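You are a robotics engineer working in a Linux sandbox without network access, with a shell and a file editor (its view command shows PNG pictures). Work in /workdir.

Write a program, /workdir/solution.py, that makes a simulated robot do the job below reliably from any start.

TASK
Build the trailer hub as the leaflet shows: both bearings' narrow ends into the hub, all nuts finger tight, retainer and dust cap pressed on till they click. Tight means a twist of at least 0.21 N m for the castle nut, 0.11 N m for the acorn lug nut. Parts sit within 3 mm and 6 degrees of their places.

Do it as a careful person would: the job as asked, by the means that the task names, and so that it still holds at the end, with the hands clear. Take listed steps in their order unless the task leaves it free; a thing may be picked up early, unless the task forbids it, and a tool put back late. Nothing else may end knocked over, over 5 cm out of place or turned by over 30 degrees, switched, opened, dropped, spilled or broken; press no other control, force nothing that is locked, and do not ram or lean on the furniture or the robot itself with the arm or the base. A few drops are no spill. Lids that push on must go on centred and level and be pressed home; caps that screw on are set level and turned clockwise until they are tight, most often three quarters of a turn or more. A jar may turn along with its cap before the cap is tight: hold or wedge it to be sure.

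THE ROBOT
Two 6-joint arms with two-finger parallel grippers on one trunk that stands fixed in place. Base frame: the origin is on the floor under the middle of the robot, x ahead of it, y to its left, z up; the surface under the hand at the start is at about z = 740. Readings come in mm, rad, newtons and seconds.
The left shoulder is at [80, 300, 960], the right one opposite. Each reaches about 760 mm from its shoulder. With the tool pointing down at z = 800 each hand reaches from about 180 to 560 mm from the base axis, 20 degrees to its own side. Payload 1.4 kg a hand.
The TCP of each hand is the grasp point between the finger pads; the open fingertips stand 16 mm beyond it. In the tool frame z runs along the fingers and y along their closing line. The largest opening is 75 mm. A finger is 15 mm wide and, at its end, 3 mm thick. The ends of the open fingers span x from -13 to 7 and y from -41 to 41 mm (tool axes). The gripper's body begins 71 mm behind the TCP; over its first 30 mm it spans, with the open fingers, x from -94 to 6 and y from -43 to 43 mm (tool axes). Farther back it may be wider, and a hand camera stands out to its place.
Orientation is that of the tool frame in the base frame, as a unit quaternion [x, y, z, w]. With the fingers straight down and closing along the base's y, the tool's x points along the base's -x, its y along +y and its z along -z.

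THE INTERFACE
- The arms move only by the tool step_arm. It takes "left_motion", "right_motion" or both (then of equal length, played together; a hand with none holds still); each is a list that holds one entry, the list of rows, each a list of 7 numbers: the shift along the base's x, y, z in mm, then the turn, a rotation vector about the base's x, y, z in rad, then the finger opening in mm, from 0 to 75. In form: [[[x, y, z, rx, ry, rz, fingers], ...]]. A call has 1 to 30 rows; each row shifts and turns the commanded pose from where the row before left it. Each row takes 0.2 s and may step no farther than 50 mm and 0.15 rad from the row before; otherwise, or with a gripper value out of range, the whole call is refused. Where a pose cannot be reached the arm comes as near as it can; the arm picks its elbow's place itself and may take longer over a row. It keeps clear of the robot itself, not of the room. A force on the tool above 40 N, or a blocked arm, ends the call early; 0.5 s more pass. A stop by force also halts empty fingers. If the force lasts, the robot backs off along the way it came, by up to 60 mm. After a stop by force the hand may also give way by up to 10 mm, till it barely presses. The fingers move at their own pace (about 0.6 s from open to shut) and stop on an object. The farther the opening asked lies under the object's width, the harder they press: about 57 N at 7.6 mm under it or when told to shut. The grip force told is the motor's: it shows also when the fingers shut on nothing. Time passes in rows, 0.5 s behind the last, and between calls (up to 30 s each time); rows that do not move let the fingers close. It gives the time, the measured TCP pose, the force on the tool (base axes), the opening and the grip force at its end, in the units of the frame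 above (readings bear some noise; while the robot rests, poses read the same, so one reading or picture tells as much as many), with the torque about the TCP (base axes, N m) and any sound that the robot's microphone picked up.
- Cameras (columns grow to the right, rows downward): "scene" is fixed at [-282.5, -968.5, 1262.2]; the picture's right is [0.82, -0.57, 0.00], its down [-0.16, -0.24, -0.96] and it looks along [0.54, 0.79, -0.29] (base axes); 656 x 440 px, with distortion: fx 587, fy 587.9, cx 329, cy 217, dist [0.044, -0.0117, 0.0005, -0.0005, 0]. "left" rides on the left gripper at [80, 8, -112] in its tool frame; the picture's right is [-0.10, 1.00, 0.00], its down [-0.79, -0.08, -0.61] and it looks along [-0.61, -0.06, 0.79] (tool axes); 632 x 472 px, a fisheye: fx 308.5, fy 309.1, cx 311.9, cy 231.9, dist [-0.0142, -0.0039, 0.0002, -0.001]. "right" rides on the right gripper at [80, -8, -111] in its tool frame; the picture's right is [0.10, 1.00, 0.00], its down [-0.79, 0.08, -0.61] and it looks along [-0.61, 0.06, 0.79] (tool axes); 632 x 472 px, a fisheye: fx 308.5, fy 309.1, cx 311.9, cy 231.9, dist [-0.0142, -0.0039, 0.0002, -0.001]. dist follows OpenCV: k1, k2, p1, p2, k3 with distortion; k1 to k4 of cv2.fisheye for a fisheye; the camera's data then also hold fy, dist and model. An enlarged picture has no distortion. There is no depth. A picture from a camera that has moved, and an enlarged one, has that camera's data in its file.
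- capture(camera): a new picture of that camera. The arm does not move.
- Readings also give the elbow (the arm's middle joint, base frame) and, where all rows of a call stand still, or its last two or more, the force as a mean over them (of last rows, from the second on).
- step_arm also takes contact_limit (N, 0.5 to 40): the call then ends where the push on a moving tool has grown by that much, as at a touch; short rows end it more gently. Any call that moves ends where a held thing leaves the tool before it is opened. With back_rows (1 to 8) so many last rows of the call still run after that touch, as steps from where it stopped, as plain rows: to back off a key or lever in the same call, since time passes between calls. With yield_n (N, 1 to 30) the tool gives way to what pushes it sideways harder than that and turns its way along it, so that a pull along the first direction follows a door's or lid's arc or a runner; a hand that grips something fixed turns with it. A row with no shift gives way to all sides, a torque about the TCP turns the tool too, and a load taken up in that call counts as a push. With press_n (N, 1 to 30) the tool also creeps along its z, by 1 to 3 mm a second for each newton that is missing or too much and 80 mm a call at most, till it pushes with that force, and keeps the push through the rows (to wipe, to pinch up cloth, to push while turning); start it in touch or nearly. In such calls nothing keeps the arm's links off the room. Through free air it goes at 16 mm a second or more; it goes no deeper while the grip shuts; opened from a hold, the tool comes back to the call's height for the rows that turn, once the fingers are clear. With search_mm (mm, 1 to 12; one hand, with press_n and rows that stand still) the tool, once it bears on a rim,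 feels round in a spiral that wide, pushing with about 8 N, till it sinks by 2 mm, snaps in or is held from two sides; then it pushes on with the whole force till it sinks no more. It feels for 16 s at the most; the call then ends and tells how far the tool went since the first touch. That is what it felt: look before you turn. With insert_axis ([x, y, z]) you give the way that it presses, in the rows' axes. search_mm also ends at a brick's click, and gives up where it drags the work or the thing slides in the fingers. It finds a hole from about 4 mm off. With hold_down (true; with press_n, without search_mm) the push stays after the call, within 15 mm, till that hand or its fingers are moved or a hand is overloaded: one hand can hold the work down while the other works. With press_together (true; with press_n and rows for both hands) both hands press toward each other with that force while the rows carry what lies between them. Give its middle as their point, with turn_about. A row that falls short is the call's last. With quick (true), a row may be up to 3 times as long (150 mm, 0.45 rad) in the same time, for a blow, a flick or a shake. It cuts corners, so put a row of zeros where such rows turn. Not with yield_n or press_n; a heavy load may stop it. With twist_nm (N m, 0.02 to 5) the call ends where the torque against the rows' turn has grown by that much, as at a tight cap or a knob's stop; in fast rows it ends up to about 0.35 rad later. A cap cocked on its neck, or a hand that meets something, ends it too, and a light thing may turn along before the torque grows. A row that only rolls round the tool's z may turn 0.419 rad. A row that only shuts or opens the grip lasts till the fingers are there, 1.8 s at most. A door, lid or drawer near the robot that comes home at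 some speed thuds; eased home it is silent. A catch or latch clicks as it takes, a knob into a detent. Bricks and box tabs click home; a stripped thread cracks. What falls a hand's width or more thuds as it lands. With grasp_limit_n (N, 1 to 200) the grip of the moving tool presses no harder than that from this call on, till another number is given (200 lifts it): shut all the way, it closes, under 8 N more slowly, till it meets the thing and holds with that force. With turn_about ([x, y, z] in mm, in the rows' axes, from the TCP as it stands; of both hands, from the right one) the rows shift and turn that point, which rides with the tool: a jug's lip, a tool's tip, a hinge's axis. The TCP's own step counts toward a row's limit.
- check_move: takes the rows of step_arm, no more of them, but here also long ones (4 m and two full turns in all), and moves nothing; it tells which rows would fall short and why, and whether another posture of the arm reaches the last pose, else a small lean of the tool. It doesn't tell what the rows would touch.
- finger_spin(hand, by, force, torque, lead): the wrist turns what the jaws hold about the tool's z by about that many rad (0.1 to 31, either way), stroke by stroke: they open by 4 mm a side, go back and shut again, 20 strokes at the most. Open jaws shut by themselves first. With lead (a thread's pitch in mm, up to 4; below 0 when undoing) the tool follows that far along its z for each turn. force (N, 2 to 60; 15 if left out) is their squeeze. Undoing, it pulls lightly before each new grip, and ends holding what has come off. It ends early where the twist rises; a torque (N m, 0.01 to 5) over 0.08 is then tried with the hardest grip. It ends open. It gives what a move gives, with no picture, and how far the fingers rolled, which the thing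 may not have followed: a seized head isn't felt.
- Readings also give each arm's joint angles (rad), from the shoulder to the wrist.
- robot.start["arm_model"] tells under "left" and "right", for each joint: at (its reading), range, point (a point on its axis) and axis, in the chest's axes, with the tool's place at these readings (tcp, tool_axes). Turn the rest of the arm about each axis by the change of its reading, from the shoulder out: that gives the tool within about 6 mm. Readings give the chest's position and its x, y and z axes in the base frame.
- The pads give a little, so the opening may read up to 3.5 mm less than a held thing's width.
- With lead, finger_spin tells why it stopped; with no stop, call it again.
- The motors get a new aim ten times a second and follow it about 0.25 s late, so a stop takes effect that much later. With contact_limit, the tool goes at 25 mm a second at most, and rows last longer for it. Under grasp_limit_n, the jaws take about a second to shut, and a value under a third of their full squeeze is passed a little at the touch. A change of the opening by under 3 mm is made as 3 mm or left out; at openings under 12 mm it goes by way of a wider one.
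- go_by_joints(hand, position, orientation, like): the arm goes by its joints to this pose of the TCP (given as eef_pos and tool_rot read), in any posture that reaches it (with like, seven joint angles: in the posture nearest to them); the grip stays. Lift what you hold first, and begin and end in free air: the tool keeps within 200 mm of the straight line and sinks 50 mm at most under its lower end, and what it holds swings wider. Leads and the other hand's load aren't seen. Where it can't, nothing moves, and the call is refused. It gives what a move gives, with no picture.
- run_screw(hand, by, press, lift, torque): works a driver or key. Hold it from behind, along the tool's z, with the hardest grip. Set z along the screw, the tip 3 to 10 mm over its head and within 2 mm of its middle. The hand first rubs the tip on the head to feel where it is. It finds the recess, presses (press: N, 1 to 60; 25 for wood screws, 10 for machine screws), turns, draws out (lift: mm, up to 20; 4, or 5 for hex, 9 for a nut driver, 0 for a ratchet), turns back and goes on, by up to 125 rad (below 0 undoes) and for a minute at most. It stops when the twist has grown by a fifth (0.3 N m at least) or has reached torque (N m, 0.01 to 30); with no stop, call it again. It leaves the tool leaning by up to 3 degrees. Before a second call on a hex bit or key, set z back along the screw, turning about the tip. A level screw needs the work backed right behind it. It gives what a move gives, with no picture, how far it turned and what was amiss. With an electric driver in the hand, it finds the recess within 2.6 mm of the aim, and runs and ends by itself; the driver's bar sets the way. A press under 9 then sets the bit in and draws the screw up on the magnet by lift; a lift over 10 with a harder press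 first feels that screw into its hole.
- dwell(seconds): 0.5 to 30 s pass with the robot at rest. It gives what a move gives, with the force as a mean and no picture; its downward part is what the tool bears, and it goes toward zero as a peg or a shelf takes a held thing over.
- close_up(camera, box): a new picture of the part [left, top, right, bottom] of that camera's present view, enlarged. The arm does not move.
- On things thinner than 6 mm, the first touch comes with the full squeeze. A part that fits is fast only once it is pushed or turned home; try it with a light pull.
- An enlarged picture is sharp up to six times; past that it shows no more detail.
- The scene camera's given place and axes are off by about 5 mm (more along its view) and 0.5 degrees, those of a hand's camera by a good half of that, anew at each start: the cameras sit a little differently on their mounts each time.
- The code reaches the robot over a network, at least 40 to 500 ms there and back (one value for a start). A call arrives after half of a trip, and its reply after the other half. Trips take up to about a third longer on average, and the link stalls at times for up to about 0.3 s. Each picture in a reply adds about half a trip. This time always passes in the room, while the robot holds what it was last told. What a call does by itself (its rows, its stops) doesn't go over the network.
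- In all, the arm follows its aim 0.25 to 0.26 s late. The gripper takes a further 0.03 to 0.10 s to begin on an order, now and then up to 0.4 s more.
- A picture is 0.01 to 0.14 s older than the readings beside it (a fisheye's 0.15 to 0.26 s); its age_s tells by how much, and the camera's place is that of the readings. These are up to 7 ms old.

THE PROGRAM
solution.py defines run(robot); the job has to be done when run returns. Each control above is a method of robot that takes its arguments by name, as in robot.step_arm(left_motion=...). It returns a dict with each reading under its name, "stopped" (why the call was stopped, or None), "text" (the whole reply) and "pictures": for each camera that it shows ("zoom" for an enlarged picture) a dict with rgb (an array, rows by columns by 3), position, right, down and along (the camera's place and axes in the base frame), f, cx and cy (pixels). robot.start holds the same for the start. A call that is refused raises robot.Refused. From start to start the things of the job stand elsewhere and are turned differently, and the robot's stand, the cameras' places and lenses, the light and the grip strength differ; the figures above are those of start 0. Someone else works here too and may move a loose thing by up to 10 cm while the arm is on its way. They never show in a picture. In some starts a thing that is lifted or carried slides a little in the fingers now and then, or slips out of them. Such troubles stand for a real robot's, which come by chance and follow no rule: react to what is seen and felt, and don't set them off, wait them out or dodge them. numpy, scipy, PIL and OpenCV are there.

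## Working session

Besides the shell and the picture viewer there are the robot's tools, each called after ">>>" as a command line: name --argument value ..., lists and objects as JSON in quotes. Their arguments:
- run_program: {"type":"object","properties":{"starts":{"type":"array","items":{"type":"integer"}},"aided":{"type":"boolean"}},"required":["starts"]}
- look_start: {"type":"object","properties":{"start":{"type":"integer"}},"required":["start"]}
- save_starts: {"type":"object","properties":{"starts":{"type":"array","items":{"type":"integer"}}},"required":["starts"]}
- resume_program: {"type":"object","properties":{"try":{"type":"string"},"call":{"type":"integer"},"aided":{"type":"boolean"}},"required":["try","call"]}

Start 0 reads:
time_s: 0.0
left_eef_pos: [398.1, 297.5, 884.0]
left_tool_rot: [0.007, 1.0, -0.003, 0.004]
left_ft_force: [0.0, 0.0, 0.1]
left_ft_torque: [0.01, 0.01, 0.02]
left_gripper_width: 75.0
left_gripper_force: 0.2
left_joint angles: [0.007, 0.464, 0.0, 1.634, 1.035, 1.566, -0.009]
left_elbow: [197.9, 299.0, 1196.1]
right_eef_pos: [397.7, -304.6, 884.1]
right_tool_rot: [-0.002, 1.0, -0.006, 0.004]
right_ft_force: [0.3, -1.0, -0.1]
right_ft_torque: [-0.01, 0.01, -0.01]
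right_gripper_width: 75.0
right_gripper_force: 0.0
right_joint angles: [-0.007, 0.463, 0.0, 1.635, 1.037, 1.583, -0.01]
right_elbow: [197.9, -300.9, 1196.0]
chest position: [0.1, -0.1, 959.8]
chest axes: [[1.0, 0.0, 0.0], [0.0, 1.0, 0.0], [0.0, 0.0, 1.0]]
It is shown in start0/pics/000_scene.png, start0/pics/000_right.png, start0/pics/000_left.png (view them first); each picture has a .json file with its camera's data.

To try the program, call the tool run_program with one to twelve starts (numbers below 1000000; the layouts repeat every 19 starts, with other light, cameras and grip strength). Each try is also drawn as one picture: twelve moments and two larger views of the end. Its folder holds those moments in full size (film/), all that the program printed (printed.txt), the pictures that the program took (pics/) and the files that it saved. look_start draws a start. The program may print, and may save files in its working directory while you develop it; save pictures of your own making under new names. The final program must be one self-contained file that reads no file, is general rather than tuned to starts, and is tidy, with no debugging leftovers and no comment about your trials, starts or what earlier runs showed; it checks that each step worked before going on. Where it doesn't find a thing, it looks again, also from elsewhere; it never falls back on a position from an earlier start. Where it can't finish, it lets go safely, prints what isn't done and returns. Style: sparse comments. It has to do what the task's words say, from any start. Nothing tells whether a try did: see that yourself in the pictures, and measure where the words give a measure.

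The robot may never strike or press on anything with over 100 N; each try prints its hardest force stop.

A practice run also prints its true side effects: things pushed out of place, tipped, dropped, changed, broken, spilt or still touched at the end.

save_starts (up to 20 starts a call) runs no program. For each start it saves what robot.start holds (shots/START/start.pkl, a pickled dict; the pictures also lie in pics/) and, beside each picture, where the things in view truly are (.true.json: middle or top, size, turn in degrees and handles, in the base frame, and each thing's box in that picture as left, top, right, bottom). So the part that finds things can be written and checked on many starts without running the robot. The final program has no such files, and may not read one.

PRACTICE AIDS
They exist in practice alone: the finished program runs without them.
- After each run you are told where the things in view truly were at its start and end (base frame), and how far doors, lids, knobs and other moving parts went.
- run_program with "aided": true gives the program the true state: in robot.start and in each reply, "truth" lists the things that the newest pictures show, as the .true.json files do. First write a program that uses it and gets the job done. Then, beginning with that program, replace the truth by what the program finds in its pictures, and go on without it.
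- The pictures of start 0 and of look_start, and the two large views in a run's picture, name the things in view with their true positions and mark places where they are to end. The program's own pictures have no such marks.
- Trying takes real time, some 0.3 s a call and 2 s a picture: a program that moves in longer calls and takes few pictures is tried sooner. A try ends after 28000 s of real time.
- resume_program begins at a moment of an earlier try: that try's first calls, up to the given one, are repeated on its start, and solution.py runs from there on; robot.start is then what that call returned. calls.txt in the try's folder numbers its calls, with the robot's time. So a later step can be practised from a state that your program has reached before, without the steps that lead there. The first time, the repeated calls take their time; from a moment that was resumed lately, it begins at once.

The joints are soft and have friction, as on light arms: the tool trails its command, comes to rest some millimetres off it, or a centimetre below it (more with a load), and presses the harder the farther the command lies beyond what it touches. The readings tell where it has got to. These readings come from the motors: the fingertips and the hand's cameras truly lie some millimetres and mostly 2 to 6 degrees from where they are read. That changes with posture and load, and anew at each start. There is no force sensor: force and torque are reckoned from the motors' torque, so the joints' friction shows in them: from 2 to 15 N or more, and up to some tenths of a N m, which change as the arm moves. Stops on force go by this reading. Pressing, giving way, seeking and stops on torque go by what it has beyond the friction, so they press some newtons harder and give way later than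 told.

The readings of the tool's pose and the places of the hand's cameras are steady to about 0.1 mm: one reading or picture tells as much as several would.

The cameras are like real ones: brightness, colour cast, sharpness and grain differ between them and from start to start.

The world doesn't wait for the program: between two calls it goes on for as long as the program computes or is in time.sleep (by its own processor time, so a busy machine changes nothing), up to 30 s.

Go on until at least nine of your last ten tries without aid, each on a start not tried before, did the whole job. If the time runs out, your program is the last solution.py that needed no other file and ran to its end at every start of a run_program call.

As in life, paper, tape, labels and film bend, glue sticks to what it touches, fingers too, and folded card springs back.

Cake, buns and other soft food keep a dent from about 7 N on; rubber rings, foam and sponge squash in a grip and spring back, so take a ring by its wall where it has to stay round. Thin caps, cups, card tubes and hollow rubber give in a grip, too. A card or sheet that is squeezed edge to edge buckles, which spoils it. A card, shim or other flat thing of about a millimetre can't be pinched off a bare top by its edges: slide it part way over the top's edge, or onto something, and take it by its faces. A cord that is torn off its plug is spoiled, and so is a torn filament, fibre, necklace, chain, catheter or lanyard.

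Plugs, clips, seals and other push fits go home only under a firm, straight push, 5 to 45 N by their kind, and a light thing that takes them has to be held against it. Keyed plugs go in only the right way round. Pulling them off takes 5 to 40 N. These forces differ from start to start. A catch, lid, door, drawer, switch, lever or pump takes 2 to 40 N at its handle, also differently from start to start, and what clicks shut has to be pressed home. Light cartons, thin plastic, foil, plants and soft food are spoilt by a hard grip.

```bash
cd /workdir; ls -laR . | head -50; cat start0/pics/*.json; nproc; free -g; python3 -V; python3 -c "import cv2, scipy, numpy; print(cv2.__version__, scipy.__version__, numpy.__version__)"; pip list 2>/dev/null
```

```text
.:
total 16
drwxr-xr-x  4 agent agent 4096 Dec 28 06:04 .
drwxr-xr-x 22 root  root  4096 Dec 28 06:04 ..
drwxr-xr-x  2 agent agent 4096 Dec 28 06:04 pics
drwxr-xr-x  3 agent agent 4096 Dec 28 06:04 start0

./pics:
total 8
drwxr-xr-x 2 agent agent 4096 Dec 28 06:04 .
drwxr-xr-x 4 agent agent 4096 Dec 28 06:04 ..

./start0:
total 12
drwxr-xr-x 3 agent agent 4096 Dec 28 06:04 .
drwxr-xr-x 4 agent agent 4096 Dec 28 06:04 ..
drwxr-xr-x 2 agent agent 4096 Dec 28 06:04 pics

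./start0/pics:
total 1280
drwxr-xr-x 2 agent agent   4096 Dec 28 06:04 .
drwxr-xr-x 3 agent agent   4096 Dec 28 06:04 ..
-rw-r--r-- 1 agent agent    273 Jan  1  1970 000_left.json
-rw-r--r-- 1 agent agent 380443 Jan  1  1970 000_left.png
-rw-r--r-- 1 agent agent    273 Jan  1  1970 000_right.json
-rw-r--r-- 1 agent agent 452599 Jan  1  1970 000_right.png
-rw-r--r-- 1 agent agent    276 Jan  1  1970 000_scene.json
-rw-r--r-- 1 agent agent 453595 Jan  1  1970 000_scene.png
{"position": [317.2, 308.5, 993.5], "right": [0.1113, 0.9937, -0.0041], "down": [0.7804, -0.0848, 0.6195], "along": [0.6154, -0.0722, -0.785], "f": 308.5, "cx": 311.9, "cy": 231.9, "fy": 309.1, "dist": [-0.0142, -0.0039, 0.0002, -0.001], "model": "fisheye", "age_s": 0.191}{"position": [315.7, -311.1, 995.2], "right": [-0.1015, 0.9948, -0.013], "down": [0.7817, 0.0879, 0.6175], "along": [0.6153, 0.0525, -0.7865], "f": 308.5, "cx": 311.9, "cy": 231.9, "fy": 309.1, "dist": [-0.0142, -0.0039, 0.0002, -0.001], "model": "fisheye", "age_s": 0.241}{"position": [-282.5, -968.5, 1262.2], "right": [0.8243, -0.5662, 0.0], "down": [-0.1644, -0.2393, -0.9569], "along": [0.5418, 0.7888, -0.2903], "f": 587.0, "cx": 329.0, "cy": 217.0, "fy": 587.9, "dist": [0.044, -0.0117, 0.0005, -0.0005, 0], "model": "radial", "age_s": 0.087}2
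               total        used        free      shared  buff/cache   available
Mem:               3           0           3           0           0           3
Swap:              0           0           0
Python 3.13.15
4.12.0 1.16.1 2.3.5
```

View /workdir/start0/pics/000_scene.png

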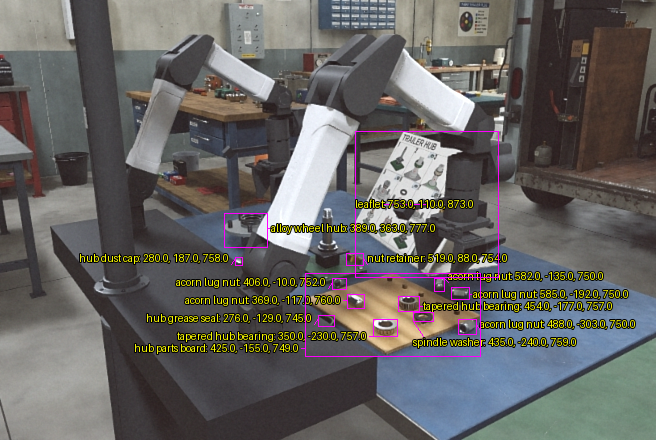

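View /workdir/start0/pics/000_right.png

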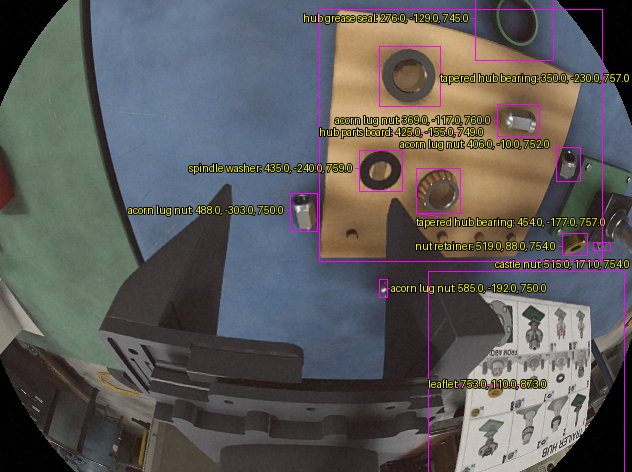

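View /workdir/start0/pics/000_left.png

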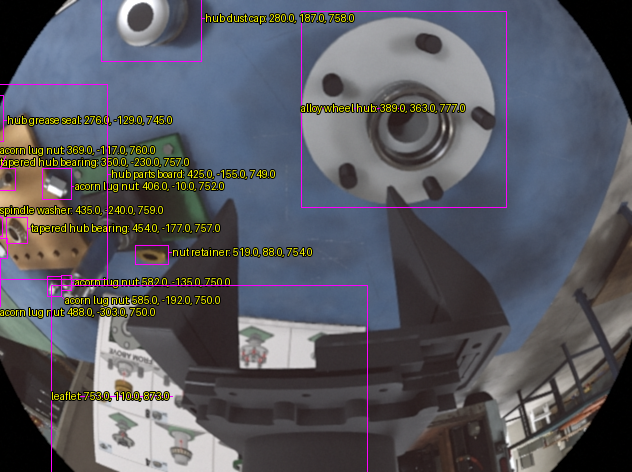

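>>> save_starts --starts '[0,1,2,3,4,5,6,7,8,9,10,11,12,13,14,15,16,17,18]'

```text
shots/0: start.pkl, pics/000_scene.true.json, pics/000_right.true.json, pics/000_left.true.json
shots/1: start.pkl, pics/000_scene.true.json, pics/000_right.true.json, pics/000_left.true.json
shots/2: start.pkl, pics/000_scene.true.json, pics/000_right.true.json, pics/000_left.true.json
shots/3: start.pkl, pics/000_scene.true.json, pics/000_right.true.json, pics/000_left.true.json
shots/4: start.pkl, pics/000_scene.true.json, pics/000_right.true.json, pics/000_left.true.json
shots/5: start.pkl, pics/000_scene.true.json, pics/000_right.true.json, pics/000_left.true.json
shots/6: start.pkl, pics/000_scene.true.json, pics/000_right.true.json, pics/000_left.true.json
shots/7: start.pkl, pics/000_scene.true.json, pics/000_right.true.json, pics/000_left.true.json
shots/8: start.pkl, pics/000_scene.true.json, pics/000_right.true.json, pics/000_left.true.json
shots/9: start.pkl, pics/000_scene.true.json, pics/000_right.true.json, pics/000_left.true.json
shots/10: start.pkl, pics/000_scene.true.json, pics/000_right.true.json, pics/000_left.true.json
shots/11: start.pkl, pics/000_scene.true.json, pics/000_right.true.json, pics/000_left.true.json
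shots/12: start.pkl, pics/000_scene.true.json, pics/000_right.true.json, pics/000_left.true.json
shots/13: start.pkl, pics/000_scene.true.json, pics/000_right.true.json, pics/000_left.true.json
shots/14: start.pkl, pics/000_scene.true.json, pics/000_right.true.json, pics/000_left.true.json
shots/15: start.pkl, pics/000_scene.true.json, pics/000_right.true.json, pics/000_left.true.json
shots/16: start.pkl, pics/000_scene.true.json, pics/000_right.true.json, pics/000_left.true.json
shots/17: start.pkl, pics/000_scene.true.json, pics/000_right.true.json, pics/000_left.true.json
shots/18: start.pkl, pics/000_scene.true.json, pics/000_right.true.json, pics/000_left.true.json
```

```bash
cd /workdir; ls shots/0 shots/0/pics; cat shots/0/pics/000_scene.true.json; echo; python3 -c "
import pickle
d=pickle.load(open('shots/0/start.pkl','rb'))
for k,v in d.items():
    if k=='pictures':
        for c,p in v.items(): print(c,{a:(b if a!='rgb' else b.shape) for a,b in p.items()})
    else: print(k,v)
"
```

```text
shots/0:
pics
start.pkl

shots/0/pics:
000_left.json
000_left.png
000_left.true.json
000_right.json
000_right.png
000_right.true.json
000_scene.json
000_scene.png
000_scene.true.json
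{"time_s": 0.0, "things": [{"name": "hub grease seal", "centre": [276.0, -129.0, 745.0], "size": [50.0, 50.0, 10.0], "yaw": -108.0, "tilt": 0, "foot_top_z": [740.0, 750.0], "box": [318, 315, 334, 326]}, {"name": "tapered hub bearing", "centre": [454.0, -177.0, 757.0], "size": [43.0, 43.0, 14.0], "yaw": -34.0, "tilt": 0, "foot_top_z": [750.0, 764.0], "box": [398, 296, 419, 311]}, {"name": "alloy wheel hub", "centre": [389.0, 363.0, 777.0], "size": [142.0, 143.0, 75.0], "yaw": 4.0, "tilt": 0, "foot_top_z": [740.0, 815.0], "box": [224, 213, 267, 247]}, {"name": "tapered hub bearing", "centre": [350.0, -230.0, 757.0], "size": [43.0, 43.0, 14.0], "yaw": -90.0, "tilt": 180, "foot_top_z": [750.0, 764.0], "box": [373, 319, 397, 336]}, {"name": "spindle washer", "centre": [435.0, -240.0, 759.0], "size": [37.0, 37.0, 3.0], "yaw": -90.0, "tilt": 0, "foot_top_z": [758.0, 761.0], "box": [413, 312, 433, 321]}, {"name": "castle nut", "centre": [515.0, 171.0, 754.0], "size": [33.0, 29.0, 16.0], "yaw": -21.0, "tilt": 27, "foot_top_z": [737.0, 771.0]}, {"name": "nut retainer", "centre": [519.0, 88.0, 754.0], "size": [40.0, 40.0, 14.0], "yaw": 88.0, "tilt": 22, "foot_top_z": [740.0, 768.0], "box": [346, 253, 363, 265]}, {"name": "hub dust cap", "centre": [280.0, 187.0, 758.0], "size": [55.0, 55.0, 36.0], "yaw": -99.0, "tilt": 0, "foot_top_z": [740.0, 776.0], "box": [235, 257, 242, 265]}, {"name": "acorn lug nut", "centre": [585.0, -192.0, 750.0], "size": [22.0, 21.0, 34.0], "yaw": -145.0, "tilt": 93, "foot_top_z": [739.0, 761.0], "box": [451, 287, 469, 299]}, {"name": "acorn lug nut", "centre": [582.0, -135.0, 750.0], "size": [22.0, 21.0, 34.0], "yaw": 133.0, "tilt": 92, "foot_top_z": [735.0, 765.0], "box": [434, 278, 444, 291]}, {"name": "acorn lug nut", "centre": [406.0, -10.0, 752.0], "size":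 [22.0, 21.0, 34.0], "yaw": 123.0, "tilt": 108, "foot_top_z": [737.0, 768.0], "box": [332, 278, 346, 289]}, {"name": "acorn lug nut", "centre": [369.0, -117.0, 760.0], "size": [22.0, 21.0, 34.0], "yaw": 5.0, "tilt": 93, "foot_top_z": [749.0, 771.0], "box": [347, 294, 364, 308]}, {"name": "acorn lug nut", "centre": [488.0, -303.0, 750.0], "size": [22.0, 21.0, 34.0], "yaw": 100.0, "tilt": 93, "foot_top_z": [739.0, 761.0], "box": [458, 319, 476, 334]}, {"name": "hub parts board", "centre": [425.0, -155.0, 749.0], "size": [260.0, 240.0, 18.0], "yaw": -90.0, "tilt": 0, "foot_top_z": [740.0, 758.0], "box": [305, 273, 480, 356]}, {"name": "leaflet", "centre": [753.0, 110.0, 873.0], "size": [420.0, 193.0, 265.0], "yaw": -104.0, "tilt": 0, "foot_top_z": [740.0, 1005.0], "box": [355, 131, 498, 277]}]}
stopped None
text time_s: 0.0
left_eef_pos: [398.1, 297.5, 884.0]
left_tool_rot: [0.007, 1.0, -0.003, 0.004]
left_ft_force: [0.0, 0.0, 0.1]
left_ft_torque: [0.01, 0.01, 0.02]
left_gripper_width: 75.0
left_gripper_force: 0.2
left_joint angles: [0.007, 0.464, 0.0, 1.634, 1.035, 1.566, -0.009]
left_elbow: [197.9, 299.0, 1196.1]
right_eef_pos: [397.7, -304.6, 884.1]
right_tool_rot: [-0.002, 1.0, -0.006, 0.004]
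right_ft_force: [0.3, -1.0, -0.1]
right_ft_torque: [-0.01, 0.01, -0.01]
right_gripper_width: 75.0
right_gripper_force: 0.0
right_joint angles: [-0.007, 0.463, 0.0, 1.635, 1.037, 1.583, -0.01]
right_elbow: [197.9, -300.9, 1196.0]
chest position: [0.1, -0.1, 959.8]
chest axes: [[1.0, 0.0, 0.0], [0.0, 1.0, 0.0], [0.0, 0.0, 1.0]]
time_s 0.0
left_eef_pos [398.1, 297.5, 884.0]
left_tool_rot [0.007, 1.0, -0.003, 0.004]
left_ft_force [0.0, 0.0, 0.1]
left_ft_torque [0.01, 0.01, 0.02]
left_gripper_width 75.0
left_gripper_force 0.2
left_joint angles [0.007, 0.464, 0.0, 1.634, 1.035, 1.566, -0.009]
left_elbow [197.9, 299.0, 1196.1]
right_eef_pos [397.7, -304.6, 884.1]
right_tool_rot [-0.002, 1.0, -0.006, 0.004]
right_ft_force [0.3, -1.0, -0.1]
right_ft_torque [-0.01, 0.01, -0.01]
right_gripper_width 75.0
right_gripper_force 0.0
right_joint angles [-0.007, 0.463, 0.0, 1.635, 1.037, 1.583, -0.01]
right_elbow [197.9, -300.9, 1196.0]
chest position [0.1, -0.1, 959.8]
chest axes [[1.0, 0.0, 0.0], [0.0, 1.0, 0.0], [0.0, 0.0, 1.0]]
scene {'position': array([-282.5, -968.5, 1262.2]), 'right': array([ 0.8243, -0.5662,  0.    ]), 'down': array([-0.1644, -0.2393, -0.9569]), 'along': array([ 0.5418,  0.7888, -0.2903]), 'f': 587.0, 'cx': 329.0, 'cy': 217.0, 'fy': 587.9, 'dist': array([ 0.044 , -0.0117,  0.0005, -0.0005,  0.    ]), 'model': 'radial', 'age_s': 0.087, 'rgb': (440, 656, 3)}
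right {'position': array([ 315.7, -311.1,  995.2]), 'right': array([-0.1015,  0.9948, -0.013 ]), 'down': array([0.7817, 0.0879, 0.6175]), 'along': array([ 0.6153,  0.0525, -0.7865]), 'f': 308.5, 'cx': 311.9, 'cy': 231.9, 'fy': 309.1, 'dist': array([-0.0142, -0.0039,  0.0002, -0.001 ]), 'model': 'fisheye', 'age_s': 0.241, 'rgb': (472, 632, 3)}
left {'position': array([317.2, 308.5, 993.5]), 'right': array([ 0.1113,  0.9937, -0.0041]), 'down': array([ 0.7804, -0.0848,  0.6195]), 'along': array([ 0.6154, -0.0722, -0.785 ]), 'f': 308.5, 'cx': 311.9, 'cy': 231.9, 'fy': 309.1, 'dist': array([-0.0142, -0.0039,  0.0002, -0.001 ]), 'model': 'fisheye', 'age_s': 0.191, 'rgb': (472, 632, 3)}
arm_model {'left': {'at': [0.00628, 0.46426, 0.0, 1.63398, 1.03481, 1.56539, -0.00803], 'range': [[-2.58309, 3.01942], [-1.53589, 2.05949], [0.0, 0.0], [0.03491, 3.05433], [-1.53589, 1.53589], [0.03491, 3.10669], [-2.05949, 2.05949]], 'point': [[60.0, 300.0, -40.9], [80.0, 299.8, 0.0], [80.0, 299.8, 0.0], [198.2, 299.1, 236.1], [440.1, 297.6, 164.6], [480.2, 297.4, 90.9], [441.0, 297.4, 55.3]], 'axis': [[0.0, 0.0, -1.0], [0.0063, 1.0, 0.0], [0.0, 0.0, 0.0], [0.0063, 1.0, 0.0], [0.0063, 1.0, 0.0], [0.9999, -0.0063, 0.0085], [-0.0085, 0.0055, 0.9999]], 'slides': [False, False, False, False, False, False, False], 'tcp': [398.1, 297.3, -76.1], 'tool_axes': [[-0.9999, 0.0143, -0.0086], [0.0143, 0.9999, -0.0054], [0.0085, -0.0055, -0.9999]]}, 'right': {'at': [-0.00628, 0.46321, 0.0, 1.6345, 1.03603, 1.58336, -0.00995], 'range': [[-2.58309, 3.01942], [-1.53589, 2.05949], [0.0, 0.0], [0.03491, 3.05433], [-1.53589, 1.53589], [0.03491, 3.10669], [-2.05949, 2.05949]], 'point': [[60.0, -300.0, -40.9], [80.0, -300.1, 0.0], [80.0, -300.1, 0.0], [197.9, -300.8, 236.2], [439.9, -302.3, 164.8], [480.0, -302.6, 91.2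], [440.7, -302.8, 55.6]], 'axis': [[0.0, 0.0, 1.0], [0.0062, 1.0, 0.0], [0.0, 0.0, 0.0], [0.0062, 1.0, 0.0], [0.0062, 1.0, 0.0], [-1.0, 0.0062, -0.0079], [0.0078, -0.0127, -0.9999]], 'slides': [False, False, False, False, False, False, False], 'tcp': [397.8, -304.6, -75.8], 'tool_axes': [[-1.0, -0.0037, -0.0078], [-0.0036, 0.9999, -0.0127], [0.0078, -0.0127, -0.9999]]}}
```

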